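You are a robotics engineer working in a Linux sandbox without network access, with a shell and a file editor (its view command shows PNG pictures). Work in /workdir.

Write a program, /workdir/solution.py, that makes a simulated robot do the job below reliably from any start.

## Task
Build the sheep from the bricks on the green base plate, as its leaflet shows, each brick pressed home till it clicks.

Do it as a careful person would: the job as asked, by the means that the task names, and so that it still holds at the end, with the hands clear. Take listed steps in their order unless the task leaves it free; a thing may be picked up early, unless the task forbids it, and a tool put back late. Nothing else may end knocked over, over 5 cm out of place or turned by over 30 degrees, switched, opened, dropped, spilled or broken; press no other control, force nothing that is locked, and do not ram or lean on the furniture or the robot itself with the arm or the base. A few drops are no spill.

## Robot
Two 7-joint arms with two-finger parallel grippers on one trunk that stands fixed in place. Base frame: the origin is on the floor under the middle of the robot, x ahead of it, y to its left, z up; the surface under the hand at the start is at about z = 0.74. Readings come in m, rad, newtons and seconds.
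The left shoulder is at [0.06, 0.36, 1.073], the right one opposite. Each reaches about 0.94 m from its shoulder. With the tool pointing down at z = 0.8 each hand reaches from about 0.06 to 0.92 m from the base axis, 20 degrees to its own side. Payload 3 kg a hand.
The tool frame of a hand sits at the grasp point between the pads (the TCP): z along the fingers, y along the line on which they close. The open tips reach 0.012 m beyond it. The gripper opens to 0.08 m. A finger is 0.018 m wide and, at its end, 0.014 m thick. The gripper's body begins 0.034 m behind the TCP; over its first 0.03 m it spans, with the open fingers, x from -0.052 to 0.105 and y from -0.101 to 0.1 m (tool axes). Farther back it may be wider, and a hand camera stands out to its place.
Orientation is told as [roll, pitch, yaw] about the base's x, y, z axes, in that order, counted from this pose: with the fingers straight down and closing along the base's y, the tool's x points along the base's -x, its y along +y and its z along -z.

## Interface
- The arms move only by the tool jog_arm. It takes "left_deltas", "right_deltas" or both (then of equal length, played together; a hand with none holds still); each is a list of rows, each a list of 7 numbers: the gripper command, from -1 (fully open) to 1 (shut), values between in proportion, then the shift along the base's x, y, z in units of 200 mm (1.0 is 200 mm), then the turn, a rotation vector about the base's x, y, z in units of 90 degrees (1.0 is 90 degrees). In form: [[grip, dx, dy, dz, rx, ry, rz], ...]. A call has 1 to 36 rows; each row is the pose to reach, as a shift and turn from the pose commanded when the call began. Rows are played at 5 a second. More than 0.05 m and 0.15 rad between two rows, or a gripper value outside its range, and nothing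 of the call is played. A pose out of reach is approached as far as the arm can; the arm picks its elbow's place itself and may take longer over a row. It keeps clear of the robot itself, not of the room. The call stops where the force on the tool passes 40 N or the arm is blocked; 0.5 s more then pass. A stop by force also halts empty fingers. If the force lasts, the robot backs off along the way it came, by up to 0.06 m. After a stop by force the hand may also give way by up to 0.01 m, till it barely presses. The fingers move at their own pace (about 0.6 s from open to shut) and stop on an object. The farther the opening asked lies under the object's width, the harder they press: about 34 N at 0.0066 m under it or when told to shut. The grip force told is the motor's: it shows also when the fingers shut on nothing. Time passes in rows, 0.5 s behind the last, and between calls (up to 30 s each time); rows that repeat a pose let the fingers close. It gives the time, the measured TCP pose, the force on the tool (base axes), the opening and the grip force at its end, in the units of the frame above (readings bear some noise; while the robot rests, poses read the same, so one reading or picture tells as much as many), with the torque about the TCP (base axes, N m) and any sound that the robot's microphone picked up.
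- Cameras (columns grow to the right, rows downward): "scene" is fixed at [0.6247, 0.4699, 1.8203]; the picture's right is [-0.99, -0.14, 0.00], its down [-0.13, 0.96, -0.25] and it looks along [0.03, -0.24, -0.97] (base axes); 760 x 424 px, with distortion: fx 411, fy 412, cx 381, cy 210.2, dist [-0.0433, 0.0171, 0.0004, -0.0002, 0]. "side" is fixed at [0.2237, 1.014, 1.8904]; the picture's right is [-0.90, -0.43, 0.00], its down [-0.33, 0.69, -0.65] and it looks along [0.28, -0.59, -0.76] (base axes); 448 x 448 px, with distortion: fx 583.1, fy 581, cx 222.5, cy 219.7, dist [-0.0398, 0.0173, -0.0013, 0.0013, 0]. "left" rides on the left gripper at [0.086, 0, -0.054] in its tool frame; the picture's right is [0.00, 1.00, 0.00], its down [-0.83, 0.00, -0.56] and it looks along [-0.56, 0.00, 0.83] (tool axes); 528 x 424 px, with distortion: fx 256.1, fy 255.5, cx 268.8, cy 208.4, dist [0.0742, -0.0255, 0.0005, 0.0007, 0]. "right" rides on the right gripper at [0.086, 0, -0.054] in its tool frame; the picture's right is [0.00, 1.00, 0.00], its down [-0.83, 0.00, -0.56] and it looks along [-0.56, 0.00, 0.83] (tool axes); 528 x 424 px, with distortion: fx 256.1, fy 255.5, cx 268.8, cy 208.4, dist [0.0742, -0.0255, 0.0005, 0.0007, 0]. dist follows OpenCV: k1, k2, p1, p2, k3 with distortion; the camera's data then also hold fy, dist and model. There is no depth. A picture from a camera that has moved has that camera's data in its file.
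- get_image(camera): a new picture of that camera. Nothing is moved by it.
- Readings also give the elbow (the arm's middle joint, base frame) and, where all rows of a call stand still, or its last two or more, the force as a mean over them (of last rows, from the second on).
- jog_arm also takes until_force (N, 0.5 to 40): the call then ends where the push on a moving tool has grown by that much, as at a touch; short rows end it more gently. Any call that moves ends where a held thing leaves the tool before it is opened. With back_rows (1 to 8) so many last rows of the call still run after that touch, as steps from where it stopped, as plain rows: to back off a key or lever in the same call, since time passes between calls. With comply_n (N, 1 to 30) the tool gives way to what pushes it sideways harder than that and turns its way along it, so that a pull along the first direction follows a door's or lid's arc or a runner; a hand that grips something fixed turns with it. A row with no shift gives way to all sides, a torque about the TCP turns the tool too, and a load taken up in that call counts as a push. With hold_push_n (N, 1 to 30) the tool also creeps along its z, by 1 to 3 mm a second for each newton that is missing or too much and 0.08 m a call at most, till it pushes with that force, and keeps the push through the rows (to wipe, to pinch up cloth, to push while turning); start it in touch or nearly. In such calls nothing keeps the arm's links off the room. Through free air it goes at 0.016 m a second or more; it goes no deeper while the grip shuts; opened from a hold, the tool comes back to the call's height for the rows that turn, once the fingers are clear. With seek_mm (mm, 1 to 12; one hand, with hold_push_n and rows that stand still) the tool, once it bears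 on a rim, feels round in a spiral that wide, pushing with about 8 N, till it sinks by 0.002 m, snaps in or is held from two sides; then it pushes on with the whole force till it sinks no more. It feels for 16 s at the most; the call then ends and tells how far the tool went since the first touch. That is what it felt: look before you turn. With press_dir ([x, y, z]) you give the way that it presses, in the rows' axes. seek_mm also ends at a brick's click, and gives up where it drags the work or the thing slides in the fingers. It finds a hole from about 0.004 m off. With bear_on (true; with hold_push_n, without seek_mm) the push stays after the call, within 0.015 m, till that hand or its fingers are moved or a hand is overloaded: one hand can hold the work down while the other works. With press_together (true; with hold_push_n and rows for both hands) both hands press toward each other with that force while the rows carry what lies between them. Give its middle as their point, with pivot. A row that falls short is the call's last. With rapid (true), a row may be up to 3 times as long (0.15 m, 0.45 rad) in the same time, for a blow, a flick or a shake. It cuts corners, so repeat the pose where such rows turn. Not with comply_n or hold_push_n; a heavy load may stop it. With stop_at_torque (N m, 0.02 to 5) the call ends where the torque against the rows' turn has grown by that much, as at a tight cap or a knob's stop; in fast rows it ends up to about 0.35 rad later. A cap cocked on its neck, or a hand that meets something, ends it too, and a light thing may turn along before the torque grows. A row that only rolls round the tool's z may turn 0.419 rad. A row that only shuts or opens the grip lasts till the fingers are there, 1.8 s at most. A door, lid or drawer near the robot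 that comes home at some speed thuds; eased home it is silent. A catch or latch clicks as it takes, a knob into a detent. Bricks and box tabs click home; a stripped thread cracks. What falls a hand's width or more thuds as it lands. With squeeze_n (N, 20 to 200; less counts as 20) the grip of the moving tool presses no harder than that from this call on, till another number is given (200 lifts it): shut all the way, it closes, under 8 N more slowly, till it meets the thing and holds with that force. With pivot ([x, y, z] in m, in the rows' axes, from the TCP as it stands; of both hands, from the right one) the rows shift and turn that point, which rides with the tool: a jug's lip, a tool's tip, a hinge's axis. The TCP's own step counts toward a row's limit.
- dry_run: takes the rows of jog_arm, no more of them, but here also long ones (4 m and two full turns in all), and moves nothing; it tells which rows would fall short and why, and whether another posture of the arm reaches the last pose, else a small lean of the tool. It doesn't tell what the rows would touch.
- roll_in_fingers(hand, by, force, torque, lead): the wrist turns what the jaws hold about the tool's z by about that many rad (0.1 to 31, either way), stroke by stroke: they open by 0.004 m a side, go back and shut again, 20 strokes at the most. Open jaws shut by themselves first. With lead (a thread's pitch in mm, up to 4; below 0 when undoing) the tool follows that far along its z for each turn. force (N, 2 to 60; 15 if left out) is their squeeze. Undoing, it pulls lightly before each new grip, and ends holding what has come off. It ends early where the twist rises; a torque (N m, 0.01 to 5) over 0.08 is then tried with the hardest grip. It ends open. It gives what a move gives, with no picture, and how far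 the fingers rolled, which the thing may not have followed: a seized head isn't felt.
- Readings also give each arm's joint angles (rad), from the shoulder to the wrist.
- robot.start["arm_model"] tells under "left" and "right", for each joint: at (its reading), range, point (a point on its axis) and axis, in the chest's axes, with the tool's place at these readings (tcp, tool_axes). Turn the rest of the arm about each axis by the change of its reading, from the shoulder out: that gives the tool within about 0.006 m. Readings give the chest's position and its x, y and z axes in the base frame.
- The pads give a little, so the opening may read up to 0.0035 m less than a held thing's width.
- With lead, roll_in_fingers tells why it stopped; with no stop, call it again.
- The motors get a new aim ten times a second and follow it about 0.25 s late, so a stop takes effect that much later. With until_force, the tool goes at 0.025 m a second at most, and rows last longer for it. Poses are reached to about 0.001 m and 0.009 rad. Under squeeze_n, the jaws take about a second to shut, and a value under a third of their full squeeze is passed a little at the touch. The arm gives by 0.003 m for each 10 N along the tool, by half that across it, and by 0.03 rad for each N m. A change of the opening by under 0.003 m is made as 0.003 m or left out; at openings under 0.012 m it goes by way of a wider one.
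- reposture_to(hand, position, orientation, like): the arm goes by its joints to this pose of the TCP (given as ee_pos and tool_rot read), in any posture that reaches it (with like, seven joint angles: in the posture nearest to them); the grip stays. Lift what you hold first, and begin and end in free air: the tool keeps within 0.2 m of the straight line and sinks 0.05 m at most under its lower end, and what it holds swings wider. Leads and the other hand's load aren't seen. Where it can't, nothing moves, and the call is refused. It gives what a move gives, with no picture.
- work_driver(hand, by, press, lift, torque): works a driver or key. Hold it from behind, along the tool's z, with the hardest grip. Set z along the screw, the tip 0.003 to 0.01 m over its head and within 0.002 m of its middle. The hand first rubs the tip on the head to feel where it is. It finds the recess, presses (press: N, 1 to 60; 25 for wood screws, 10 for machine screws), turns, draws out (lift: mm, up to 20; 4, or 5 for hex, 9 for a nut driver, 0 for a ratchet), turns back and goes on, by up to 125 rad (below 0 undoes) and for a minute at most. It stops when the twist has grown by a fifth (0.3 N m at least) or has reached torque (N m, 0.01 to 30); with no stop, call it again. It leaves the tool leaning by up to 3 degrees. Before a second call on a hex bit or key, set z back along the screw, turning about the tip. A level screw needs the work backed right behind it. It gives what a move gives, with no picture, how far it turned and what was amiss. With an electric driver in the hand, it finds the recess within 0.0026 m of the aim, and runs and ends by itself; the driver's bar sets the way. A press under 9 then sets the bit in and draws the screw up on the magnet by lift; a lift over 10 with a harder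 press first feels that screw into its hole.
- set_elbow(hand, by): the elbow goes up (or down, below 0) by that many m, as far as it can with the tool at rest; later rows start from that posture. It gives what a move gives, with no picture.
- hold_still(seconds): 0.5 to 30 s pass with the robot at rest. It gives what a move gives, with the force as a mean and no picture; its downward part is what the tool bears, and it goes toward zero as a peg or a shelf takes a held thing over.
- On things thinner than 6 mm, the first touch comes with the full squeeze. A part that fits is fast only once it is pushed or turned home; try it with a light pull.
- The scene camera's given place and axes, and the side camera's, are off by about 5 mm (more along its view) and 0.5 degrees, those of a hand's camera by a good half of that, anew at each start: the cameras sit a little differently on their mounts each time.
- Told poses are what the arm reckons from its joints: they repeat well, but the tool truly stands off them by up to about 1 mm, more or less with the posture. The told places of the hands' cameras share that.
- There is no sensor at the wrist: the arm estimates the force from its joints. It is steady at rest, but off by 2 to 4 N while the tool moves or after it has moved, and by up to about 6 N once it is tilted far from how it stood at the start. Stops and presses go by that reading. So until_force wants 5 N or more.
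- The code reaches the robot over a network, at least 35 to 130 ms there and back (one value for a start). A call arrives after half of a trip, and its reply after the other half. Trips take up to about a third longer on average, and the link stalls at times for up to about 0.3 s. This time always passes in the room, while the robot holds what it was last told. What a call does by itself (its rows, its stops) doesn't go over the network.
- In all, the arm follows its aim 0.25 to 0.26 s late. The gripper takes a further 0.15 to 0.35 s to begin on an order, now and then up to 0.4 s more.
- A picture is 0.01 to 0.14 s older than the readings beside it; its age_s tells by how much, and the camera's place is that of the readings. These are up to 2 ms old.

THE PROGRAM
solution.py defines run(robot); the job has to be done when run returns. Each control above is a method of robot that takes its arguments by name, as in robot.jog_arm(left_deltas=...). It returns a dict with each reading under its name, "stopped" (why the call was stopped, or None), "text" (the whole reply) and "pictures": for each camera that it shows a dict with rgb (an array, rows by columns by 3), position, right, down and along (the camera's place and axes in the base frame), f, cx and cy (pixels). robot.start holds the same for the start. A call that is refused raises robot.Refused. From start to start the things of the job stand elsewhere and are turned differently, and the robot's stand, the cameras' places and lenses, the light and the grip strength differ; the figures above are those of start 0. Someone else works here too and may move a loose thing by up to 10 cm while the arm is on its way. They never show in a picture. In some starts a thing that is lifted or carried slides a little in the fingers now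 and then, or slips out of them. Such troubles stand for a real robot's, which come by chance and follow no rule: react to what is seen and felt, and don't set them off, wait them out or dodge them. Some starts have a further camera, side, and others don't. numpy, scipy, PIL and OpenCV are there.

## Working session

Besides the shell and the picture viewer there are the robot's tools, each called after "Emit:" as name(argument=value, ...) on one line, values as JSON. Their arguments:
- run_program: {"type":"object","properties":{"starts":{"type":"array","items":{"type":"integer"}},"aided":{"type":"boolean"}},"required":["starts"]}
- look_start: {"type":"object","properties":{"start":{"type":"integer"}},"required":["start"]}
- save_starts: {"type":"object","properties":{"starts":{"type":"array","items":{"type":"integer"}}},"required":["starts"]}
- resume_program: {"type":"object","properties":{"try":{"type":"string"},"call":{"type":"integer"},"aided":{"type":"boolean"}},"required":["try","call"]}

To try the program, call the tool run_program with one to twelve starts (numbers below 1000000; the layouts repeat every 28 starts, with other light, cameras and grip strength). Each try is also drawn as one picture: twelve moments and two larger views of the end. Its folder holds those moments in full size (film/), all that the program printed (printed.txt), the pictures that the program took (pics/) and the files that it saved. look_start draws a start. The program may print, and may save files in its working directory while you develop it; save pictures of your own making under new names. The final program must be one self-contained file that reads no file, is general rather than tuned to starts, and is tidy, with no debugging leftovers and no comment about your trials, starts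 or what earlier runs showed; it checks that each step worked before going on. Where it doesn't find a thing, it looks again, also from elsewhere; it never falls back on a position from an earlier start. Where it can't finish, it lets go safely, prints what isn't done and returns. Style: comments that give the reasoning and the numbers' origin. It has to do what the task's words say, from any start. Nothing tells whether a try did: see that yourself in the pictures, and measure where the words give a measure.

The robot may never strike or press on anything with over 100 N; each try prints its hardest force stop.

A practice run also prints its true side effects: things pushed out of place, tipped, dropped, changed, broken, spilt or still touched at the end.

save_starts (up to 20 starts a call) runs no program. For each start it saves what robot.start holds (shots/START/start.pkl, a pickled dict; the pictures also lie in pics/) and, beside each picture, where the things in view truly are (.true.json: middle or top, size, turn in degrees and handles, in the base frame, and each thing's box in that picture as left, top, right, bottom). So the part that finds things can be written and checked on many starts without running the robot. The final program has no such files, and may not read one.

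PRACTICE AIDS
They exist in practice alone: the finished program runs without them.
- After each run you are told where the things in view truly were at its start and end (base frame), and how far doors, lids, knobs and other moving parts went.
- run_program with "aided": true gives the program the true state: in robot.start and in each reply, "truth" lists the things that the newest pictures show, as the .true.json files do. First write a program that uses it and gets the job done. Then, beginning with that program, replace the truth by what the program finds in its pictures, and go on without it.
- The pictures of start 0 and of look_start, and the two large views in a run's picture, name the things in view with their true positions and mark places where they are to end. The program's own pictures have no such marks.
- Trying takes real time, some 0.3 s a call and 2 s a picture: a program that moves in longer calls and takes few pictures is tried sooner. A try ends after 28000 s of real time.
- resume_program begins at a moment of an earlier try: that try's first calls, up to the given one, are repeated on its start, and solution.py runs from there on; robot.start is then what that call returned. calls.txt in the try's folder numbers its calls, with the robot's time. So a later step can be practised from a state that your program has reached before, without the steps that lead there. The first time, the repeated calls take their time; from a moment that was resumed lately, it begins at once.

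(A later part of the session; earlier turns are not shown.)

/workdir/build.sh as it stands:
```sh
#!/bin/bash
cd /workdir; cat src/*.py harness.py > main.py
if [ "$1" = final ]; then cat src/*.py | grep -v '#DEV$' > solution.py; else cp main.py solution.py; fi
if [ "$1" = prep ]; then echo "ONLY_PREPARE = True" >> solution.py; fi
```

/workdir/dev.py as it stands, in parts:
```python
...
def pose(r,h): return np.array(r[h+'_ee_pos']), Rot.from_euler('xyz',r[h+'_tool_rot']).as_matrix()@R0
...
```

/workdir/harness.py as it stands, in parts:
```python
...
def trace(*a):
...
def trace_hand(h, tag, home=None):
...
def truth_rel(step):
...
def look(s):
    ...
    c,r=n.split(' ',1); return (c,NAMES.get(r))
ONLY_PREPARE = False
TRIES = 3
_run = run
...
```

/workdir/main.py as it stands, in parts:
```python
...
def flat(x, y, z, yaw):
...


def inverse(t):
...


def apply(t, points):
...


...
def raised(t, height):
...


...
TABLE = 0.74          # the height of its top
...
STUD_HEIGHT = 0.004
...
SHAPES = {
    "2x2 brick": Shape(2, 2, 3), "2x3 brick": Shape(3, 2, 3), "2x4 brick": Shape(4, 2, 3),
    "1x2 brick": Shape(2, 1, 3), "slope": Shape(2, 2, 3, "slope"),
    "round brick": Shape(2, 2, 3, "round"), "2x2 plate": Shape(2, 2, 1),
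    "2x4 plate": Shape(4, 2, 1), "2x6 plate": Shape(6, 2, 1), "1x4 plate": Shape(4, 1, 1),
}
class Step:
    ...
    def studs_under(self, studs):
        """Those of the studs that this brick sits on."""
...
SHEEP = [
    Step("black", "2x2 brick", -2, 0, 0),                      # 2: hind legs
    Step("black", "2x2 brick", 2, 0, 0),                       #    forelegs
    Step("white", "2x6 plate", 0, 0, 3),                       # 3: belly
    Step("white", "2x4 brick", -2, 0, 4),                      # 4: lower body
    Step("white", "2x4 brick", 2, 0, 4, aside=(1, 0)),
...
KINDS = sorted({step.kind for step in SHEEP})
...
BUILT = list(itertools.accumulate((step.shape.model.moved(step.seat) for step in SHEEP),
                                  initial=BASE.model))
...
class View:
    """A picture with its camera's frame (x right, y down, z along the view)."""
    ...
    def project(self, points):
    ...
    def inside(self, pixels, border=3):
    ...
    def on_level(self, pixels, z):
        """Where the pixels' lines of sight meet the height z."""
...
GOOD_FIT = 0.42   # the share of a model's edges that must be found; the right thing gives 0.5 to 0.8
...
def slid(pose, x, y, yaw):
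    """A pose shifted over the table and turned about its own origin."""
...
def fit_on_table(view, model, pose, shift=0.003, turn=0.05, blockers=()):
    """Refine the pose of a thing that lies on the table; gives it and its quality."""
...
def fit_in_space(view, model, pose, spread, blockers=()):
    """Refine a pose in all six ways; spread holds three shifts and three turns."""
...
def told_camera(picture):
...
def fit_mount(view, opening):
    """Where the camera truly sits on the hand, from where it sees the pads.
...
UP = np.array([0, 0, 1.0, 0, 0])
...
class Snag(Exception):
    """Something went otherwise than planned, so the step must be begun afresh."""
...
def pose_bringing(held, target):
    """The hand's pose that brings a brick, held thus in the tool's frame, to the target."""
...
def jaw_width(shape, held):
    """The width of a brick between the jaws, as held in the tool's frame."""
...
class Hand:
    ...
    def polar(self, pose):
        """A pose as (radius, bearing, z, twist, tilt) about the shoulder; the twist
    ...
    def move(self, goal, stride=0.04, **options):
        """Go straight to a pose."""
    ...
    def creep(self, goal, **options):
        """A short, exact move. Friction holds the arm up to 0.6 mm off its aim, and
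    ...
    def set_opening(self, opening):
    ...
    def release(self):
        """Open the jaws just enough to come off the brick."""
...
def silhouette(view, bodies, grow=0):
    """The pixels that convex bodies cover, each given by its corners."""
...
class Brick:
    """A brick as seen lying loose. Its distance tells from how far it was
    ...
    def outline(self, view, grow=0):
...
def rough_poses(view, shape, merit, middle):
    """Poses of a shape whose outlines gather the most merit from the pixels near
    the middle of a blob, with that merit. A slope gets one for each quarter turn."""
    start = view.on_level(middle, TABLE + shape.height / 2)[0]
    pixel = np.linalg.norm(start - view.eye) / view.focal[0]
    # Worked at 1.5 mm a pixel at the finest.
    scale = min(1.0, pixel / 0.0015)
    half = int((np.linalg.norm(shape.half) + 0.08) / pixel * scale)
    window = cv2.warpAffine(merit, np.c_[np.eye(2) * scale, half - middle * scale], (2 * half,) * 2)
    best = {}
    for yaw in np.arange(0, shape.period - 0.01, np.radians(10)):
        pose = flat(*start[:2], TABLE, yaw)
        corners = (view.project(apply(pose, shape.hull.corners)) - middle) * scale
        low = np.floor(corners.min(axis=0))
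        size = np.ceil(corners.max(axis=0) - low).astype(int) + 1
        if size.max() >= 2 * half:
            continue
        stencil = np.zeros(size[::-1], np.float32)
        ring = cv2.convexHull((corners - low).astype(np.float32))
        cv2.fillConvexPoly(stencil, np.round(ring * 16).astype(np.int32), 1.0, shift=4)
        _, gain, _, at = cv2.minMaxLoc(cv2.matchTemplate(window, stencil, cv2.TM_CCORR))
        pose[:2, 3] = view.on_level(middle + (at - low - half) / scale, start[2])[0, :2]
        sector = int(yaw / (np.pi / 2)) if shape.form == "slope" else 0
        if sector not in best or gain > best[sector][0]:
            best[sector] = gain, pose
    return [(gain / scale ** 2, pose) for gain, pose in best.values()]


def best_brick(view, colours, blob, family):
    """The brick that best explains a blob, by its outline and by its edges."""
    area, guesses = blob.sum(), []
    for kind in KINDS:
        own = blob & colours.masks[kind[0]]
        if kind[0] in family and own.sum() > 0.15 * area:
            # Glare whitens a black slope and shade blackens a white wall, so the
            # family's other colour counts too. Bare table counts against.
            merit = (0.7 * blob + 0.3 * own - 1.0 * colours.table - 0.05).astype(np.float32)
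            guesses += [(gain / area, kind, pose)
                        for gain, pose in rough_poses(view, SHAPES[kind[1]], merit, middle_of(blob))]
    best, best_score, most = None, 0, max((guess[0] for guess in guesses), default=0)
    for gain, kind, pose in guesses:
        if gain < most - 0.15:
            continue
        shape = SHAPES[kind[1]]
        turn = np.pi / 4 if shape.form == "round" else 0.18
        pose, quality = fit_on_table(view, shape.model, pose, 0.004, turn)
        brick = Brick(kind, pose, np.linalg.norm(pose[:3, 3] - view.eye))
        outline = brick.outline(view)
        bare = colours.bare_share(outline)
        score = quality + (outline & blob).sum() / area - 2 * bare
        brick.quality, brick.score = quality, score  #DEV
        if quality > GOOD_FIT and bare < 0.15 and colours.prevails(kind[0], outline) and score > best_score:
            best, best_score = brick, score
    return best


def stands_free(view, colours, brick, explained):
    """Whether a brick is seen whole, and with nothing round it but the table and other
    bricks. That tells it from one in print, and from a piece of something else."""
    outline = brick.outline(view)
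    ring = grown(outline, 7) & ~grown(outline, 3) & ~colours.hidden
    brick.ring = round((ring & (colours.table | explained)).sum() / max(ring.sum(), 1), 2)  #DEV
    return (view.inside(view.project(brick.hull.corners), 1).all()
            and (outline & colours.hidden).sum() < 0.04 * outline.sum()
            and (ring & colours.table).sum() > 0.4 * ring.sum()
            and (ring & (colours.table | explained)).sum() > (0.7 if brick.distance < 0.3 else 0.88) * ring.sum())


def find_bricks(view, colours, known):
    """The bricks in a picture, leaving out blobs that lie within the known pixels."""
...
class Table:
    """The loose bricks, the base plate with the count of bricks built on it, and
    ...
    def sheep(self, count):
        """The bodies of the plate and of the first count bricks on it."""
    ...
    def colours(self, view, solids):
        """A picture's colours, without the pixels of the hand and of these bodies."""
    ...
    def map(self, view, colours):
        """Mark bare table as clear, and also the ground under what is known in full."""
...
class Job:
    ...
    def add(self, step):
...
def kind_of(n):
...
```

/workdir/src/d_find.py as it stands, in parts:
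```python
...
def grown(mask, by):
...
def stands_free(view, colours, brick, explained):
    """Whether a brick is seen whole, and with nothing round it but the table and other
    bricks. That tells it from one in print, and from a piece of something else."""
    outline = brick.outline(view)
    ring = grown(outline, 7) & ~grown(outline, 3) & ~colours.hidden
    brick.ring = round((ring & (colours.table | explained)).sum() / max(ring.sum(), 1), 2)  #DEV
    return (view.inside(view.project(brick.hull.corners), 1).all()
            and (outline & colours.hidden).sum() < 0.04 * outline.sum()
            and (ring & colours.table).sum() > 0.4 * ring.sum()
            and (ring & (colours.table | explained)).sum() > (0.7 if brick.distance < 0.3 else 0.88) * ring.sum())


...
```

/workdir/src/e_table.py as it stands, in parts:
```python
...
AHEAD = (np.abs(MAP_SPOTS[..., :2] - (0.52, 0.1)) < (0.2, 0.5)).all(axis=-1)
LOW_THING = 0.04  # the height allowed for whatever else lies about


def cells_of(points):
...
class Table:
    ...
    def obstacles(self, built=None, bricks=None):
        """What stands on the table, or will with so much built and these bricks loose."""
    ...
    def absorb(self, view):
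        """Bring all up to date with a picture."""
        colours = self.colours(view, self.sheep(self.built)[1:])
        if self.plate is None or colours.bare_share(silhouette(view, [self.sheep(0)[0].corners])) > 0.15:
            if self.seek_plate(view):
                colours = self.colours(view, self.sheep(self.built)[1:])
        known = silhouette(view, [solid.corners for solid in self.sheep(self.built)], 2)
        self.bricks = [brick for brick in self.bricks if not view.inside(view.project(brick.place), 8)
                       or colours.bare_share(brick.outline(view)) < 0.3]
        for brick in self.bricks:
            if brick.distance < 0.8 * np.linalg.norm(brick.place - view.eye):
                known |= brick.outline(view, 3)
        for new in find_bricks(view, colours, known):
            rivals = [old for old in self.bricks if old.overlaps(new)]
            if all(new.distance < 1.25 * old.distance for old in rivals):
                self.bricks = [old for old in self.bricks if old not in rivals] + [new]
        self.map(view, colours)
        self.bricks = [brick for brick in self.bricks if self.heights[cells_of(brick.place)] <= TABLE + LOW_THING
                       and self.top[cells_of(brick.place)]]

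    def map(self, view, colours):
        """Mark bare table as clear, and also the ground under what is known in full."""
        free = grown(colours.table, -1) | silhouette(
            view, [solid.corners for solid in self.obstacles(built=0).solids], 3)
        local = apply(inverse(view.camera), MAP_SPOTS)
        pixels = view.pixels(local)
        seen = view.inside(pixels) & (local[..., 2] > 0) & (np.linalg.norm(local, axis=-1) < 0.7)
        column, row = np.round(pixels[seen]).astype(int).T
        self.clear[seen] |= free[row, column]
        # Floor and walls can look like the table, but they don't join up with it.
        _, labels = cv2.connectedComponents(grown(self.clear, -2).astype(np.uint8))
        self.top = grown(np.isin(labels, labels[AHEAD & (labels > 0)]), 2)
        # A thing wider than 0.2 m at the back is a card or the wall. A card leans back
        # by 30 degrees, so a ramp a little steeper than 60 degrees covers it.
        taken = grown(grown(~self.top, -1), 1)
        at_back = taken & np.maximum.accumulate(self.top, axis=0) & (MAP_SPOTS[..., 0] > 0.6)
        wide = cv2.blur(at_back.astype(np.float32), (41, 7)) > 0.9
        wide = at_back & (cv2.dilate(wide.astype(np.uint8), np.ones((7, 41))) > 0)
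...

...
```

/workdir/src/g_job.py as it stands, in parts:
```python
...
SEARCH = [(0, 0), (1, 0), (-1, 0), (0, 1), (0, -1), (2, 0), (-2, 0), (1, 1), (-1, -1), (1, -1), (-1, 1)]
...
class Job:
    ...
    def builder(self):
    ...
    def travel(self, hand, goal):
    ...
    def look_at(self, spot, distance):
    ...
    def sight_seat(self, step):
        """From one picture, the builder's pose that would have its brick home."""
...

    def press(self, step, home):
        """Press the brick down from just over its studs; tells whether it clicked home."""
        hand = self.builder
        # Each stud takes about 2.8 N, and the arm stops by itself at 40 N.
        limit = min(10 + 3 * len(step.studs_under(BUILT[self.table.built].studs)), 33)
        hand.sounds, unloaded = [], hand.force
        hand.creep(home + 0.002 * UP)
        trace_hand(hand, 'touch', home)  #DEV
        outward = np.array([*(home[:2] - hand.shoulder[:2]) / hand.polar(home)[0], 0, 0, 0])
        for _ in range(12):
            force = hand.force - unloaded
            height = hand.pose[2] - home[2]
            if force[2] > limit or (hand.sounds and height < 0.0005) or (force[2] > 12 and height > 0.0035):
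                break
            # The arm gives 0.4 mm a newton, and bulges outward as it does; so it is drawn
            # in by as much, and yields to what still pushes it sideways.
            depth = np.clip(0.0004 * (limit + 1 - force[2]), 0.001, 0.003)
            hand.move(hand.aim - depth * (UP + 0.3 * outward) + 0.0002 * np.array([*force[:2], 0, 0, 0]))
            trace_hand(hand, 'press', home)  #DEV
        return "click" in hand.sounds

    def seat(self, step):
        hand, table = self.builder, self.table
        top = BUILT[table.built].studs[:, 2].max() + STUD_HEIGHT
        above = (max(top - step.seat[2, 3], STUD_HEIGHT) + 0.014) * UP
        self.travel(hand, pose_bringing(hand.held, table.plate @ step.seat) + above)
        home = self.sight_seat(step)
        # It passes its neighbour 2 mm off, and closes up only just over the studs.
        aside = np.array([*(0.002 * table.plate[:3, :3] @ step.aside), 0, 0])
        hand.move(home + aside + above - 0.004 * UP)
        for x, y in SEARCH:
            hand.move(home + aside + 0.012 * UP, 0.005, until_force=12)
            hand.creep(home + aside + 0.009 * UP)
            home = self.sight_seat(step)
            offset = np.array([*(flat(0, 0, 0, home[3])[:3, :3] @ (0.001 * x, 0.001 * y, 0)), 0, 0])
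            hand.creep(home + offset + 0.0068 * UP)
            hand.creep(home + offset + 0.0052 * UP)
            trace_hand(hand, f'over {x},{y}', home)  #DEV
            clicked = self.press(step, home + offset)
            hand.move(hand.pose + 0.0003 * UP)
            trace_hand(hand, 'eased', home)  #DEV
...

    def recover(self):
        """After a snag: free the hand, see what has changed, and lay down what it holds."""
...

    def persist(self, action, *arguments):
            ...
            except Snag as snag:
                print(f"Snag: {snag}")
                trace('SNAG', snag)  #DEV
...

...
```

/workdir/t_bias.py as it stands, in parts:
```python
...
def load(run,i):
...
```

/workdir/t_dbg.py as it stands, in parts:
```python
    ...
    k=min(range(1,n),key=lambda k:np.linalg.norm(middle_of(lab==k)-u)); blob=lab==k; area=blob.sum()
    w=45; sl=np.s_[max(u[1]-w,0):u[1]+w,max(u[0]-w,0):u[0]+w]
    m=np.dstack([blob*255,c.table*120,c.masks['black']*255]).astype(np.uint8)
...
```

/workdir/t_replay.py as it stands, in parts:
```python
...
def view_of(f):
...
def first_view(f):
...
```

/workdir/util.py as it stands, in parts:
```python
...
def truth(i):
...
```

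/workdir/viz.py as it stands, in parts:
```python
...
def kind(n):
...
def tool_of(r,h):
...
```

```bash
cd /workdir && grep -v ' table ' runs/015_start5/log.txt | cut -c1-190 | sed -n 131,146p; echo; grep -v ' table ' runs/015_start4/log.txt | cut -c1-190 | sed -n '/===== 2/,$p' | head -40; echo;  sed -n '/===== 2/,$p' runs/015_start6/log.txt | cut -c1-190 | head -8;  echo; sed -n '/===== 2/,$p' runs/015_start0/log.txt | cut -c1-190 | head -30
```

```text
[258 v63] held 0.66 0.66 0.01 -0.52 | 0 3 3 wide 0.67 0.71 -0.01 -0.56 | 1 3 4
[258 v63] sight 0.71 0.72 z 0.16 rel 2.11 0.11 8.77 | -1 4 -4 TRUE [2. 0. 9.] tilt 0
[260 v63] over 0,0 off [ 0.2  0.5 -0.5 -1.8 -1. ] to home [-0.52 -0.13  4.87 -1.22  2.  ] F [-1.9 -1.1 -2.2] o 0.031 ['click']
[261 v63] touch off [ 0.8  0.5  1.2 -3.1  1. ] to home [ 0.58 -0.03  3.67 -1.23  2.  ] F [-1.6 -0.9  4.5] o 0.031 []
[262 v63] press off [ 1.6  0.5  4.1 -3.1  1. ] to home [ 0.58 -0.03  3.57 -1.25  2.  ] F [-2.1 -0.9 10.4] o 0.031 []
[263 v63] eased off [ 0.8  1.  -0.3  0.   0. ] to home [ 1.38  0.97  3.57 -1.22  2.  ] F [-0.8 -2.4  0.5] o 0.031 []
[264 v64] held 0.66 0.99 -0.01 -0.67 | 1 -2 4 wide 0.67 1.04 -0.03 -0.71 | 2 -3 6
[264 v64] sight 0.65 0.71 z 0.25 rel -0.21 -0.02 3.64 | -0 3 -1 TRUE [0. 0. 3.] tilt 0
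[267 v65] held 0.65 1.03 0.00 -0.69 | 1 -2 4 wide 0.66 1.07 -0.03 -0.72 | 2 -2 5
[267 v65] SNAG the base plate isn't where it was
[300 v80] SNAG the base plate can't be found
[331 v95] SNAG the base plate can't be found
[331 v95] lay down [0.58 0.1 ]
[333 v96] held 0.64 1.02 0.11 -0.74 | -1 -1 3 wide 0.64 1.05 0.10 -0.75 | -1 -0 3
[334 v96] reply stopped in row 4 (left hand): the force on the tool passed its limit at 46 N (the readings are from after the stop); the commanded pose is now the measured one click
[334 v96] Traceback (most recent call last):

[92 v28] ===== 2 white 2x6 plate
[92 v28] pick white 2x6 plate left [ 0.664 -0.008  0.753 -2.701  0.   ] opening 0.039
[94 v29] hover 0.58 True
[99 v29] shut off [-0.  -0.3 -0.1  3.2 -3. ] to home None F [ 0.1 -1.  -0.5] o 0.0308 ['click']
[100 v30] gripped 0.6 0.10 -0.31 -0.20 | -2 1 0
[103 v31] held 0.65 0.71 0.14 -0.49 | 0 11 -1 wide 0.65 0.74 0.15 -0.51 | 1 11 -1
[103 v31] sight 0.59 0.6 z 0.15 rel -0.70 0.31 18.54 | -2 6 -7 TRUE [ 0.  0. 18.] tilt 0
[107 v32] held 0.66 0.79 0.15 -0.58 | -0 11 -1 wide 0.66 0.81 0.16 -0.60 | 0 12 -1
[107 v32] sight 0.59 0.62 z 0.17 rel -0.55 -0.63 9.52 | -5 15 10 TRUE [ 0. -1.  9.] tilt 0
[109 v32] over 0,0 off [ 0.3  0.1  0.5  0.5 -2. ] to home [ 0.61  0.59  5.42  0.38 -2.  ] F [-4.3 -0.8 -3. ] o 0.0308 ['click']
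[110 v32] touch off [ 0.8 -0.2  2.5  0.9 -4. ] to home [ 0.51 -0.31  4.02  0.38 -2.  ] F [-3.5  0.3  1.7] o 0.0308 []
[111 v32] press off [ 1.4 -1.1  5.4  0.9 -5. ] to home [ 0.51 -0.41  3.92  0.4  -3.  ] F [-4.6 -0.6  8.2] o 0.0308 []
[112 v32] press off [ 2.1 -1.7  8.2  0.9 -5. ] to home [ 0.41 -0.41  3.72  0.4  -3.  ] F [-4.   0.8 14.4] o 0.0308 []
[113 v32] eased off [ 0.   0.1  0.3 -0.   0. ] to home [ 0.41 -0.31  4.32  0.38 -3.  ] F [-3.5 -0.5 -3. ] o 0.0308 []
[114 v33] held 0.67 0.81 0.13 -0.60 | -0 11 -1 wide 0.67 0.83 0.14 -0.62 | -0 12 -1
[117 v34] held 0.68 0.80 0.15 -0.61 | -0 11 -1 wide 0.68 0.84 0.15 -0.64 | -0 11 -2
[117 v34] SNAG the base plate isn't where it was
[150 v49] SNAG the base plate can't be found
[182 v64] SNAG the base plate can't be found
[182 v64] lay down [0.64 0.02]
[184 v65] held 0.69 0.88 0.28 -0.72 | -0 12 -4 wide 0.7 0.92 0.30 -0.76 | -1 13 -5
[185 v65] reply None click
[186 v65] reply stopped in row 3 (left hand): the force on the tool passed its limit at 45 N (the readings are from after the stop); the commanded pose is now the measured one None
[186 v65] laid off [0. 0. 0. 0. 0.] to home None F [-2.2  0.5  1. ] o 0.0308 ['click']
[191 v65] END 2 real 426 cpu 39

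[173 v58] ===== 2 white 2x6 plate
[173 v58] pick white 2x6 plate left [ 0.678  0.151  0.753  0.265 -0.   ] opening 0.039
[175 v59] table 13 far 0 doubt 0 plate [0.596 0.358] [(('white', '2x4 plate'), ('white', '2x6 plate'), 0.015, 0.15)]
[175 v59] hover 0.68 False
[175 v59] SNAG the white 2x6 plate isn't where it was
[178 v60] table 13 far 0 doubt 0 plate [0.596 0.358] [(('white', '2x4 plate'), ('white', '2x6 plate'), 0.015, 0.15)]
[180 v61] table 13 far 0 doubt 0 plate [0.596 0.358] [(('white', '2x4 plate'), ('white', '2x6 plate'), 0.015, 0.15)]
[180 v61] ===== 2 white 2x6 plate

[128 v37] ===== 2 white 2x6 plate
[128 v37] pick white 2x6 plate right [ 0.743 -0.069  0.753 -1.155  0.   ] opening 0.039
[135 v38] table 14 far 2 doubt 1 plate [0.676 0.313] [(('white', '2x4 plate'), ('white', '2x6 plate'), 0.016, 0.16)]
[135 v38] hover 0.9 False
[135 v38] SNAG the white 2x6 plate isn't where it was
[139 v39] table 14 far 2 doubt 1 plate [0.676 0.313] [(('white', '2x4 plate'), ('white', '2x6 plate'), 0.016, 0.16)]
[141 v40] table 14 far 1 doubt 1 plate [0.676 0.313] [(('white', '2x4 plate'), ('white', '2x6 plate'), 0.016, 0.16)]
[141 v40] ===== 2 white 2x6 plate
[144 v41] table 14 far 1 doubt 1 plate [0.675 0.312] [(('white', '2x4 plate'), ('white', '2x6 plate'), 0.016, 0.16)]
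[147 v42] table 14 far 1 doubt 1 plate [0.675 0.312] [(('white', '2x4 plate'), ('white', '2x6 plate'), 0.016, 0.16)]
[150 v43] table 14 far 1 doubt 1 plate [0.675 0.312] [(('white', '2x4 plate'), ('white', '2x6 plate'), 0.016, 0.16)]
[152 v44] table 14 far 1 doubt 1 plate [0.675 0.312] [(('white', '2x4 plate'), ('white', '2x6 plate'), 0.016, 0.16)]
[156 v45] table 14 far 1 doubt 1 plate [0.675 0.312] [(('white', '2x4 plate'), ('white', '2x6 plate'), 0.016, 0.16)]
[158 v46] table 14 far 1 doubt 1 plate [0.675 0.312] [(('white', '2x4 plate'), ('white', '2x6 plate'), 0.016, 0.16)]
[160 v47] table 14 far 1 doubt 1 plate [0.675 0.312] [(('white', '2x4 plate'), ('white', '2x6 plate'), 0.016, 0.16)]
[162 v48] table 14 far 1 doubt 1 plate [0.675 0.312] [(('white', '2x4 plate'), ('white', '2x6 plate'), 0.016, 0.16)]
[164 v49] table 14 far 1 doubt 1 plate [0.675 0.312] [(('white', '2x4 plate'), ('white', '2x6 plate'), 0.016, 0.16)]
[166 v50] table 14 far 1 doubt 1 plate [0.675 0.312] [(('white', '2x4 plate'), ('white', '2x6 plate'), 0.016, 0.16)]
[172 v51] table 14 far 1 doubt 1 plate [0.675 0.312] [(('white', '2x4 plate'), ('white', '2x6 plate'), 0.016, 0.16)]
[174 v52] table 14 far 1 doubt 1 plate [0.675 0.312] [(('white', '2x4 plate'), ('white', '2x6 plate'), 0.016, 0.16)]
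[178 v53] table 14 far 1 doubt 1 plate [0.675 0.312] [(('white', '2x4 plate'), ('white', '2x6 plate'), 0.016, 0.16)]
[180 v54] table 14 far 1 doubt 1 plate [0.675 0.312] [(('white', '2x4 plate'), ('white', '2x6 plate'), 0.016, 0.16)]
[182 v55] table 14 far 1 doubt 1 plate [0.675 0.312] [(('white', '2x4 plate'), ('white', '2x6 plate'), 0.016, 0.16)]
[184 v56] table 14 far 1 doubt 1 plate [0.675 0.312] [(('white', '2x4 plate'), ('white', '2x6 plate'), 0.016, 0.16)]
[186 v57] table 14 far 1 doubt 1 plate [0.675 0.312] [(('white', '2x4 plate'), ('white', '2x6 plate'), 0.016, 0.16)]
[188 v58] table 14 far 1 doubt 1 plate [0.675 0.312] [(('white', '2x4 plate'), ('white', '2x6 plate'), 0.016, 0.16)]
[191 v59] table 14 far 1 doubt 1 plate [0.675 0.312] [(('white', '2x4 plate'), ('white', '2x6 plate'), 0.016, 0.16)]
[194 v60] table 14 far 1 doubt 1 plate [0.675 0.312] [(('white', '2x4 plate'), ('white', '2x6 plate'), 0.016, 0.16)]
[196 v61] table 14 far 1 doubt 1 plate [0.675 0.312] [(('white', '2x4 plate'), ('white', '2x6 plate'), 0.016, 0.16)]
[198 v62] table 14 far 1 doubt 2 plate [0.675 0.312] [(('white', '2x4 plate'), ('white', '2x6 plate'), 0.016, 0.16)]
```

```bash
cd /workdir
sed -i 's/w=45; sl/w=int(0.065*256\/np.linalg.norm(P-v.eye)); sl/' t_dbg.py; python t_dbg.py 015_start6/v059,0.679,0.151 015_start0/v038,0.744,-0.069
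```

```text
015_start6/v059,0.679,0.151
  1.63 ('white', '2x4 plate') gain 0.68 q 0.66 bare 0.00 cover 0.77 15
  1.52 ('white', '2x6 plate') gain 0.70 q 0.38 bare 0.00 cover 0.96 15
  1.26 ('white', '2x4 brick') gain 0.72 q 0.37 bare 0.08 cover 0.87 15
  1.03 ('white', 'slope') gain 0.49 q 0.32 bare 0.02 cover 0.56 106
  1.02 ('white', 'slope') gain 0.49 q 0.37 bare 0.04 cover 0.55 -75
015_start0/v038,0.744,-0.069
  1.83 ('white', '2x4 plate') gain 0.68 q 0.85 bare 0.00 cover 0.78 114
  1.49 ('white', '2x6 plate') gain 0.71 q 0.49 bare 0.04 cover 0.88 114
  1.27 ('white', '2x4 brick') gain 0.72 q 0.38 bare 0.09 cover 0.89 114
  1.12 ('white', 'slope') gain 0.49 q 0.42 bare 0.03 cover 0.56 -156
  1.09 ('white', 'slope') gain 0.51 q 0.41 bare 0.05 cover 0.59 114
```

View /workdir/pics/a.png

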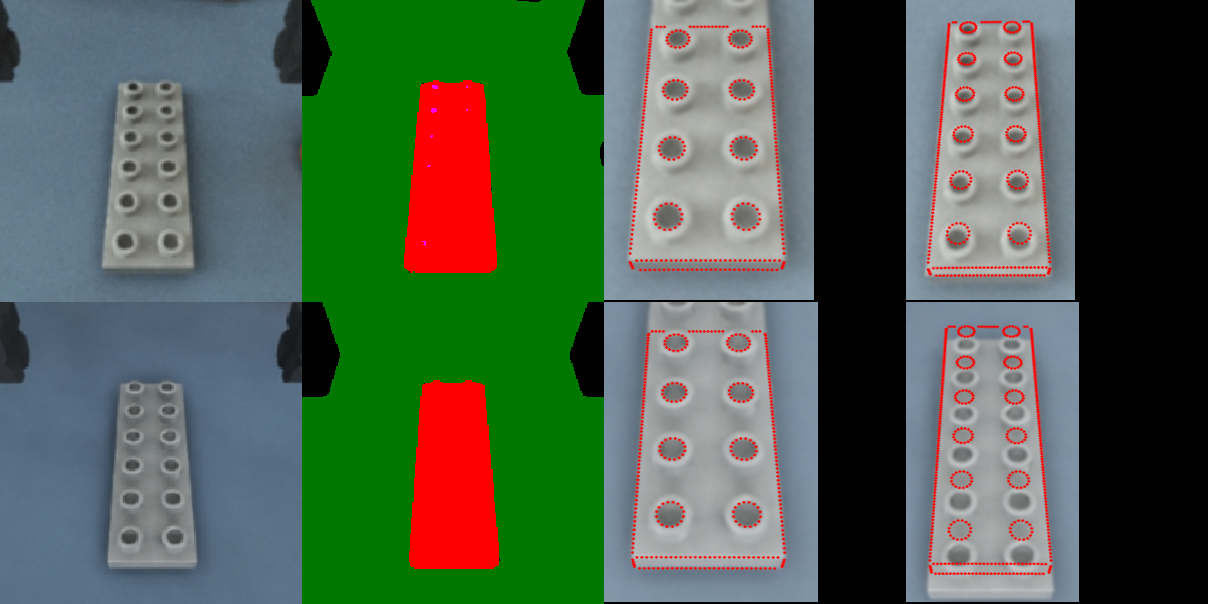

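```bash
cd /workdir && python - <<'E'
p='src/d_find.py'; s=open(p).read()
a=s.index("    best = {}\n    for yaw in np.arange"); b=s.index("def best_brick")
s=s[:a]+'''
    def settled(pose):
        """Slide the outline that the shape has at a pose to where it gathers most."""
        corners = (view.project(apply(pose, shape.hull.corners)) - middle) * scale
        low = np.floor(corners.min(axis=0))
        size = np.ceil(corners.max(axis=0) - low).astype(int) + 1
        if size.max() >= 2 * half:
            return -np.inf, pose
        stencil = np.zeros(size[::-1], np.float32)
        ring = cv2.convexHull((corners - low).astype(np.float32))
        cv2.fillConvexPoly(stencil, np.round(ring * 16).astype(np.int32), 1.0, shift=4)
        _, gain, _, at = cv2.minMaxLoc(cv2.matchTemplate(window, stencil, cv2.TM_CCORR))
        before, after = view.on_level(middle + np.array([low, np.subtract(at, half)]) / scale
                                      + (corners.mean(axis=0) - low) / scale, start[2])
        return gain / scale ** 2, slid(pose, *(after - before)[:2], 0)

    guesses = [settled(flat(*start[:2], TABLE, yaw)) for yaw in np.arange(0, shape.period - 0.01, np.radians(10))]
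    sectors = 4 if shape.form == "slope" else 1
    best = [max(guesses[k * len(guesses) // sectors:(k + 1) * len(guesses) // sectors], key=lambda guess: guess[0])
            for k in range(sectors)]
    # Seen from near by, an outline changes as it slides, so it is drawn anew.
    return [settled(settled(pose)[1]) for _, pose in best]


'''+s[b:]
s=s.replace("""    brick.ring = round(""","""    brick.more = round((ring & ~explained & colours.masks[brick.kind[0]]).sum() / max(ring.sum(), 1), 2)  #DEV
    brick.ring = round(""")
open(p,'w').write(s)
E
cat > t_feat.py <<'E'
# detector stats over all saved pictures with nothing held
import sys; A=sys.argv[1:]; sys.argv=['x']
from t_replay import *
import main
from multiprocessing import Pool
def feats(v,T,tag,plate=None,built=0):
    t=Table(); t.plate=plate; t.built=built; c=t.colours(v,t.sheep(built)[1:]); out=[]; found=set()
    for b in find_bricks(v,c,silhouette(v,[s.corners for s in t.sheep(built)],2)):
        x=min(T,key=lambda x:np.linalg.norm(x['centre'][:2]-b.place[:2])); d=np.linalg.norm(x['centre'][:2]-b.place[:2]); found.add(id(x))
        out.append(dict(tag=tag,kind=b.kind,true=kind_of(x['name']),d=d,ring=b.ring,more=b.more,q=b.quality,s=b.score,dist=b.distance,xy=b.place[:2]))
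    for x in T:
        k=kind_of(x['name'])
        if id(x) not in found and k in KINDS and x['centre'][2]<0.753 and x['tilt']<3:
            b=Brick(k,flat(*x['centre'][:2],TABLE,np.radians(x['yaw']))); dist=np.linalg.norm(b.place-v.eye); o=b.outline(v)
            if dist<0.5 and v.inside(v.project(b.hull.corners),6).all() and o.any() and not (o&c.hidden).any(): out.append(dict(tag=tag,kind=None,true=k,dist=dist,xy=b.place[:2],d=0))
    return out
def job(a):
    if a[0]=='shot':
        s=pickle.load(open(f'shots/{a[1]}/start.pkl','rb')); from viz import tool_of
        tool=tool_of(s,a[2]); p=s['pictures'][a[2]]; m=inverse(tool)@told_camera(p); v=View(p,tool,m,0.08); v=View(p,tool,fit_mount(v,0.08)[0],0.08)
        return feats(v,util.truth(a[1]),str(a))
    f=a[1]; v,d=view_of(f)
    if d['load'] is not None or d['opening']<0.07 or not d['truth']: return []
    if int(f[-7:-4])<4: v=first_view(f)
    return feats(v,d['truth'],f,d['plate'],d['built'])
if __name__=='__main__':
    J=[('run',f) for a in A for r in glob.glob(f'runs/{a}*') for f in sorted(glob.glob(r+'/v*.pkl'))[:60]]+([('shot',i,h) for i in range(32) for h in ('left','right')] if 'shots' in A else [])
    cv2.setNumThreads(1)
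    with Pool(2) as p: R=sum(p.map(job,J),[])
    pickle.dump(R,open('feat.pkl','wb')); print(len(R)); np.set_printoptions(precision=2)
    for c in ('white','black','red','yellow'):
      for near in (1,0):
        X=np.array([[r['more'],r['ring'],r['q'],r['s']] for r in R if r['kind']==r['true'] and r['kind'][0]==c and r['d']<0.005 and (r['dist']<0.25)==near])
        if len(X): print(c,'near' if near else 'far',len(X),'more/ring/q/s',*np.percentile(X,[0,2,98,100],axis=0).T)
    for r in R:
        if r['d']>=0.005 or r['kind']!=r['true']: print(r['tag'][-22:],r['kind'],r['true'],r['xy'],'d %.3f dist %.2f'%(r['d'],r['dist']),r.get('more',''),r.get('ring',''))
E
./build.sh; time python t_feat.py 015 | cut -c1-170
```

```text
356
white near 44 more/ring/q/s [0. 0. 0. 0.] [0.97 0.97 1.   1.  ] [0.52 0.55 0.87 0.9 ] [1.47 1.5  1.85 1.89]
white far 121 more/ring/q/s [0.   0.   0.   0.09] [0.91 1.   1.   1.  ] [0.45 0.48 0.82 0.9 ] [1.1  1.44 1.82 1.88]
black near 31 more/ring/q/s [0.   0.   0.04 0.05] [0.95 0.96 1.   1.  ] [0.53 0.55 0.85 0.86] [1.4  1.43 1.79 1.8 ]
black far 86 more/ring/q/s [0.   0.   0.   0.03] [0.97 1.   1.   1.  ] [0.42 0.45 0.84 0.88] [1.25 1.28 1.78 1.81]
red near 9 more/ring/q/s [0. 0. 0. 0.] [0.95 0.96 1.   1.  ] [0.62 0.63 0.84 0.84] [1.62 1.63 1.84 1.84]
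red far 23 more/ring/q/s [0. 0. 0. 0.] [1. 1. 1. 1.] [0.53 0.54 0.83 0.83] [1.53 1.54 1.83 1.83]
yellow near 5 more/ring/q/s [0. 0. 0. 0.] [1. 1. 1. 1.] [0.58 0.58 0.78 0.79] [1.58 1.58 1.78 1.79]
yellow far 26 more/ring/q/s [0. 0. 0. 0.] [1. 1. 1. 1.] [0.52 0.53 0.74 0.75] [1.52 1.53 1.74 1.75]
ns/015_start6/v003.pkl ('white', '2x6 plate') ('white', 'slope') [0.84 0.5 ] d 0.110 dist 0.52 0.01 0.99
ns/015_start6/v008.pkl ('black', 'slope') ('black', '2x2 brick') [0.76 0.32] d 0.002 dist 0.48 0.0 1.0
ns/015_start5/v004.pkl ('black', 'slope') ('black', '2x2 brick') [0.62 0.6 ] d 0.002 dist 0.39 0.0 1.0
ns/015_start4/v002.pkl ('black', 'slope') ('black', '2x2 brick') [ 0.58 -0.18] d 0.003 dist 0.41 0.0 1.0
ns/015_start4/v003.pkl ('black', '1x4 plate') ('black', '1x4 plate') [0.71 0.33] d 0.005 dist 0.55 0.0 1.0
ns/015_start4/v004.pkl ('white', 'slope') ('white', 'slope') [0.81 0.4 ] d 0.006 dist 0.51 0.0 1.0
ns/015_start4/v005.pkl ('black', 'slope') ('black', '2x2 brick') [0.57 0.38] d 0.004 dist 0.39 0.02 0.98
ns/015_start4/v006.pkl ('black', 'slope') ('black', '2x2 brick') [0.57 0.38] d 0.003 dist 0.41 0.0 1.0
ns/015_start4/v006.pkl ('white', '2x6 plate') ('white', '2x6 plate') [ 0.66 -0.  ] d 0.005 dist 0.56 0.0 1.0
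ns/015_start4/v007.pkl ('white', '2x4 brick') ('white', '2x4 brick') [0.51 0.28] d 0.006 dist 0.47 0.0 1.0
ns/015_start4/v007.pkl ('black', '2x2 brick') ('black', '2x2 brick') [0.57 0.38] d 0.006 dist 0.52 0.0 1.0
real	0m33.805s
user	0m59.732s
sys	0m1.893s
```

```bash
cd /workdir && python t_dbg.py 015_start6/v003,0.84,0.5 011_start22/v003,0.84,0.08 | head -20
```

```text
015_start6/v003,0.84,0.5
  1.22 ('white', '2x6 plate') gain 0.76 q 0.43 bare 0.06 cover 0.74 90
  1.20 ('white', '2x4 brick') gain 0.55 q 0.43 bare 0.00 cover 0.58 90
  0.95 ('white', '2x4 plate') gain 0.52 q 0.40 bare 0.07 cover 0.50 90
  0.94 ('white', '2x2 brick') gain 0.31 q 0.44 bare 0.00 cover 0.31 -1
  0.94 ('white', 'slope') gain 0.30 q 0.46 bare 0.00 cover 0.28 -178
011_start22/v003,0.84,0.08
  0.89 ('white', '2x6 plate') gain 0.41 q 0.45 bare 0.08 cover 0.44 90
  0.78 ('white', '2x4 brick') gain 0.27 q 0.34 bare 0.00 cover 0.29 90
  0.75 ('white', '2x4 plate') gain 0.27 q 0.47 bare 0.08 cover 0.29 90
  0.69 ('white', 'slope') gain 0.17 q 0.34 bare 0.00 cover 0.17 -89
  0.65 ('white', '1x2 brick') gain 0.15 q 0.31 bare 0.00 cover 0.16 90
```

View /workdir/pics/a.png

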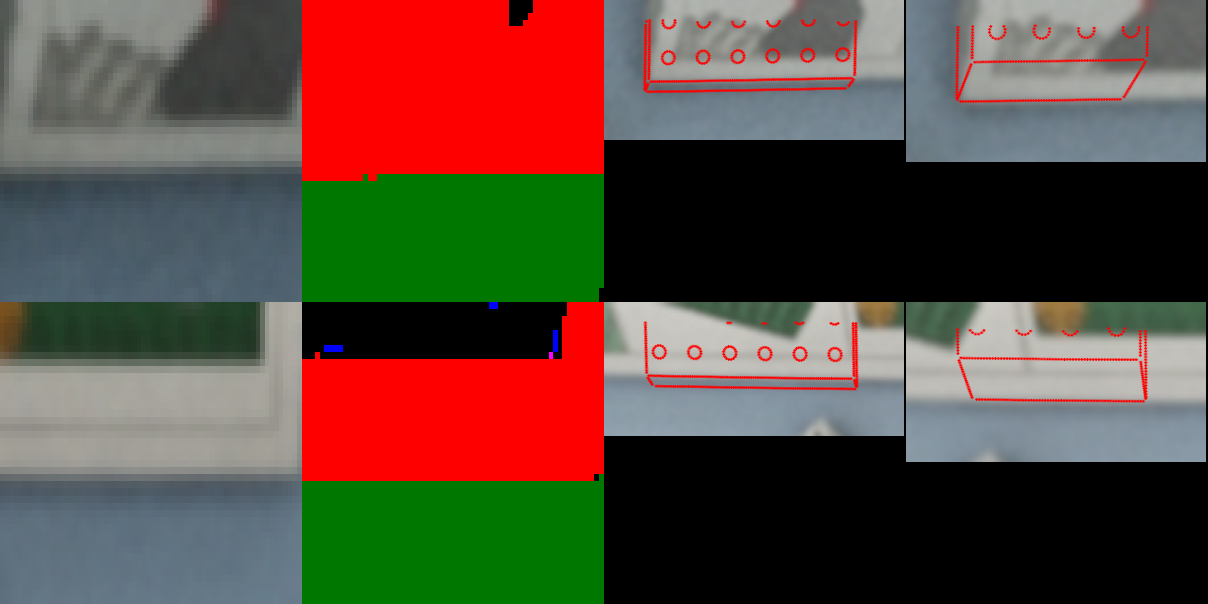

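```bash
cd /workdir && grep -n -B3 -A2 'limit at 40' runs/015_start0/log.txt | cut -c1-150 | head -8; N=$(grep -m1 'limit at 40' runs/015_start0/log.txt | sed 's/\[\([0-9]*\).*/\1/'); awk -v n=$N '$1>=n-5 && $1<=n+1' runs/015_start0/joints.txt | cut -c1-170; python - <<'E'
import sys; sys.argv=['x']
from t_replay import *
d=pickle.load(open('runs/015_start0/table.pkl','rb')); t=Table(); t.heights,t.clear,t.plate=d['heights'],d['clear'],d['plate']; t.bricks=[Brick(k,p) for k,p,_,_ in d['bricks']]
for b in d['bricks']: print(b[0],b[1][:2,3].round(2),round(b[2],2),b[3])
E
```

```text
104-[200 v63] table 14 far 1 doubt 2 plate [0.675 0.312] [(('white', '2x4 plate'), ('white', '2x6 plate'), 0.016, 0.16)]
105-[202 v64] table 14 far 1 doubt 2 plate [0.675 0.312] [(('white', '2x4 plate'), ('white', '2x6 plate'), 0.016, 0.16)]
106-[205 v65] table 14 far 1 doubt 2 plate [0.675 0.312] [(('white', '2x4 plate'), ('white', '2x6 plate'), 0.016, 0.16)]
107:[210 v65] reply stopped in row 4 (right hand): the force on the tool passed its limit at 40 N (the readings are from after the stop); the commande
108:[210 v65] SNAG the right arm stopped: stopped in row 4 (right hand): the force on the tool passed its limit at 40 N (the readings are from after t
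109-[215 v66] table 13 far 0 doubt 1 plate [0.675 0.312] [(('white', '2x4 plate'), ('white', '2x6 plate'), 0.016, 0.16)]
110-[218 v67] table 13 far 0 doubt 1 plate [0.675 0.312] [(('white', '2x4 plate'), ('white', '2x6 plate'), 0.016, 0.16)]
206 jog l [0.451, 0.2071, 1.0497] [-0.004, 0.002, -1.651] [0.176, -0.367, 0.188, 2.508, 0.079, 1.0, -1.342] [0.0209, 0.3512, 1.397]
207 jog l [0.4173, 0.5795, 1.0497] [-0.002, -0.002, -0.234] [-0.375, -0.368, -0.169, 2.512, -0.068, 0.995, -0.73] [0.0201, 0.3589, 1.3971]
208 jog r [0.4697, -0.4541, 1.05] [-0.002, 0.002, 0.525] [-0.003, -0.368, -0.213, 2.508, -0.093, 0.997, -0.677] [0.0209, -0.3769, 1.397]
209 jog r [0.7068, -0.4011, 0.8674] [0.003, 0.318, 1.464] [0.216, 0.593, -0.243, 1.796, -0.248, 0.822, -1.278] [0.302, -0.3271, 1.2899]
210 jog r [0.7904, -0.4066, 0.8012] [0.005, 0.428, 1.459] [0.195, 0.99, -0.248, 1.29, -0.262, 0.97, -1.25] [0.366, -0.3201, 1.1799]
211 jog r [0.7902, -0.4065, 0.8015] [0.007, 0.428, 1.459] [0.197, 0.988, -0.248, 1.292, -0.262, 0.972, -1.25] [0.366, -0.3201, 1.1799]
('white', '2x6 plate') [ 0.84 -0.45] 0.53 True
('white', '2x4 brick') [0.6 0.5] 0.22 False
('black', '2x2 brick') [0.62 0.58] 0.27 False
('white', '2x4 brick') [0.83 0.52] 0.23 False
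('black', '1x4 plate') [0.72 0.49] 0.23 False
('white', '1x2 brick') [0.4  0.42] 0.22 False
('white', 'slope') [0.5  0.46] 0.24 False
('white', '2x4 plate') [0.45 0.38] 0.26 False
('white', '2x2 brick') [0.44 0.18] 0.22 False
('white', '2x4 brick') [0.51 0.3 ] 0.23 False
('black', '2x3 brick') [0.53 0.2 ] 0.26 False
('black', 'slope') [0.51 0.12] 0.23 False
('white', '2x6 plate') [ 0.74 -0.07] 0.22 False
('red', '2x2 plate') [0.56 0.  ] 0.24 False
('yellow', 'round brick') [ 0.55 -0.13] 0.22 False
('black', '2x2 brick') [ 0.47 -0.01] 0.26 False
```

```bash
cd /workdir && python - <<'E'
p='src/d_find.py'; s=open(p).read()
s=s.replace("view.inside(view.project(brick.hull.corners), 1).all()","view.inside(view.project(brick.hull.corners), 7).all()")
s=s.replace("(0.7 if brick.distance < 0.3 else 0.88) * ring.sum()","0.88 * ring.sum()")
open(p,'w').write(s)

p='src/e_table.py'; s=open(p).read()
s=s.replace("""        self.bricks = [brick for brick in self.bricks if self.heights[cells_of(brick.place)] <= TABLE + LOW_THING
                       and self.top[cells_of(brick.place)]]
""","""        on_table = grown(self.top, 8) & (self.heights <= TABLE + LOW_THING)
        self.bricks = [brick for brick in self.bricks if on_table[cells_of(brick.place)]]
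""")
s=s.replace('''        """Mark bare table as clear, and also the ground under what is known in full."""
        free = grown(colours.table, -1) | silhouette(
            view, [solid.corners for solid in self.obstacles(built=0).solids], 3)
''','''        """Mark bare table as clear, and also the ground under what is known from near by."""
        known = self.obstacles(0, [brick for brick in self.bricks if brick.distance < NEAR])
        free = grown(colours.table, -1) | silhouette(view, [solid.corners for solid in known.solids], 3)
''')
s=s.replace("""LOW_THING = 0.04  # the height allowed for whatever else lies about
""","""LOW_THING = 0.04  # the height allowed for whatever else lies about
NEAR = 0.3        # within this distance a picture shows the studs even of a black brick
""")
open(p,'w').write(s)

p='src/g_job.py'; s=open(p).read()
a=s.index("    def press(self, step, home)"); b=s.index("    def recover(self)")
s=s[:a]+'''    def press(self, step, home):
        """Press down from just over the studs; tells whether the brick clicked home."""
        hand = self.builder
        # Each stud takes about 2.8 N, and the arm stops by itself at 40 N.
        limit = min(12 + 3 * len(step.studs_under(BUILT[SHEEP.index(step)].studs)), 32)
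        hand.sounds, unloaded = [], hand.force
        outward = np.array([*(home[:2] - hand.shoulder[:2]) / hand.polar(home)[0], 0, 0, 0])
        with contextlib.suppress(Snag):
            hand.creep(home + 0.002 * UP)
            trace_hand(hand, 'touch', home)  #DEV
            for _ in range(10):
                force, height = hand.force - unloaded, hand.pose[2] - home[2]
                if force[2] > limit or (hand.sounds and height < 0.001) or height < -0.003:
                    break
                # The arm gives 0.4 mm a newton, and bulges outward as it does; so it is
                # drawn in by as much, and yields to what still pushes it sideways.
                depth = np.clip(0.0004 * (limit + 1 - force[2]), 0.001, 0.003)
                hand.move(hand.aim - depth * (UP + 0.3 * outward) + 0.0002 * np.array([*force[:2], 0, 0, 0]))
                trace_hand(hand, 'press', home)  #DEV
        hand.move(hand.pose + 0.0003 * UP)
        trace_hand(hand, 'eased', home)  #DEV
        return "click" in hand.sounds

    def caught(self):
        """Whether the studs hold the brick though it hasn't clicked: then the light
        base plate rises with it. The brick is set down again after the test."""
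        hand, table = self.builder, self.table
        start, model = hand.pose, BUILT[table.built]
        hand.move(start + 0.005 * UP)
        view = hand.look()
        down, up = (fit_on_table(view, model, raised(table.plate, height), blockers=view.carried)[1]
                    for height in (0, hand.pose[2] - start[2]))
        trace('caught', round(down, 2), round(up, 2))  #DEV
        if up > down:
            hand.move(start, 0.002)
        return up > down

    def seat(self, step):
        hand, table = self.builder, self.table
        top = BUILT[table.built].studs[:, 2].max() + STUD_HEIGHT
        above = (max(top - step.seat[2, 3], STUD_HEIGHT) + 0.014) * UP
        self.travel(hand, pose_bringing(hand.held, table.plate @ step.seat) + above)
        home = self.sight_seat(step)
        # It passes its neighbour 2 mm off, and closes up only just over the studs.
        aside = np.array([*(0.002 * table.plate[:3, :3] @ step.aside), 0, 0])
        hand.move(home + aside + above - 0.004 * UP)
        for x, y in SEARCH:
            hand.move(home + aside + 0.012 * UP, 0.005, until_force=12)
            hand.creep(home + aside + 0.009 * UP)
            home = self.sight_seat(step)
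            offset = np.array([*(flat(0, 0, 0, home[3])[:3, :3] @ (0.001 * x, 0.001 * y, 0)), 0, 0])
            hand.creep(home + offset + 0.0068 * UP)
            hand.creep(home + offset + 0.0052 * UP)
            trace_hand(hand, f'over {x},{y}', home)  #DEV
            if self.press(step, home + offset) or self.caught():
                break
        else:
            raise Snag(f"the {step.name} won't go onto its studs")
        hand.release()
        table.built += 1
        hand.move(hand.aim + 0.04 * UP, 0.01)
        self.confirm(step)

    def confirm(self, step):
        """See that the brick has stayed on its seat."""
        table, view = self.table, self.builder.look()
        plate, quality = fit_on_table(view, BUILT[table.built], table.plate, 0.006, 0.05)
        if quality > GOOD_FIT:
            table.plate = plate
        plate, _ = fit_in_space(view, BUILT[table.built - 1], plate, [0.002, 0.002, 0.0005, 0.003, 0.003, 0.02], table.sheep(table.built)[-1:])
        down, up = (fit_in_space(view, step.shape.model, raised(plate @ step.seat, height), [0.0003] * 3 + [0.003] * 3,
                                 table.sheep(table.built - 1)[1:])[1] for height in (0, 0.0032))
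        trace('confirm', round(quality, 2), 'down', round(down, 2), 'up', round(up, 2), truth_rel(step))  #DEV

'''+s[b:]
open(p,'w').write(s)

p='harness.py'; s=open(p).read()
s=s.replace("ONLY_PREPARE = False\n","""_recover = Job.recover
def recover(s):
    h=s.active
    if STOP_AT_SLIP and h.load and h.opening < jaw_width(h.load.shape,h.held)-0.004:
        k=h.load.kind; spot=h.pose[:3].copy(); h.load=None; h.set_opening(0.08); s.look_at(spot,0.25)
        x=min([x for x in SPY.truth if kind_of(x['name'])==k],key=lambda x:np.linalg.norm(x['centre'][:2]-spot[:2]))
        trace('SLIP',k,spot,x['centre'],'tilt',x['tilt'],'in plate frame',apply(inverse(s.table.plate),x['centre']))
        if abs(x['centre'][2]-TABLE-SHAPES[k[1]].height/2-0.002)>0.0012 or x['tilt']>3: trace('STRAY'); raise KeyboardInterrupt
    _recover(s)
Job.recover = recover
STOP_AT_SLIP = True
ONLY_PREPARE = False
""")
s=s.replace("TRIES = 3","TRIES = 4")
open(p,'w').write(s)
E
sed -i 's/print(f"Snag: {snag}")/print(f"Snag: {snag}"[:70])  #DEV/' src/g_job.py; ./build.sh; python t_replay.py 015_start0 015_start6 011_start22
```

```text
015_start0 15
015_start6 ('black', 'slope') [0.76 0.32] q 0.48 s 1.40 0.48 0.002 1.0
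015_start6 15
011_start22 ('white', '2x4 plate') [0.51 0.32] q 0.65 s 1.51 0.48 0.01 0.91
011_start22 15
```

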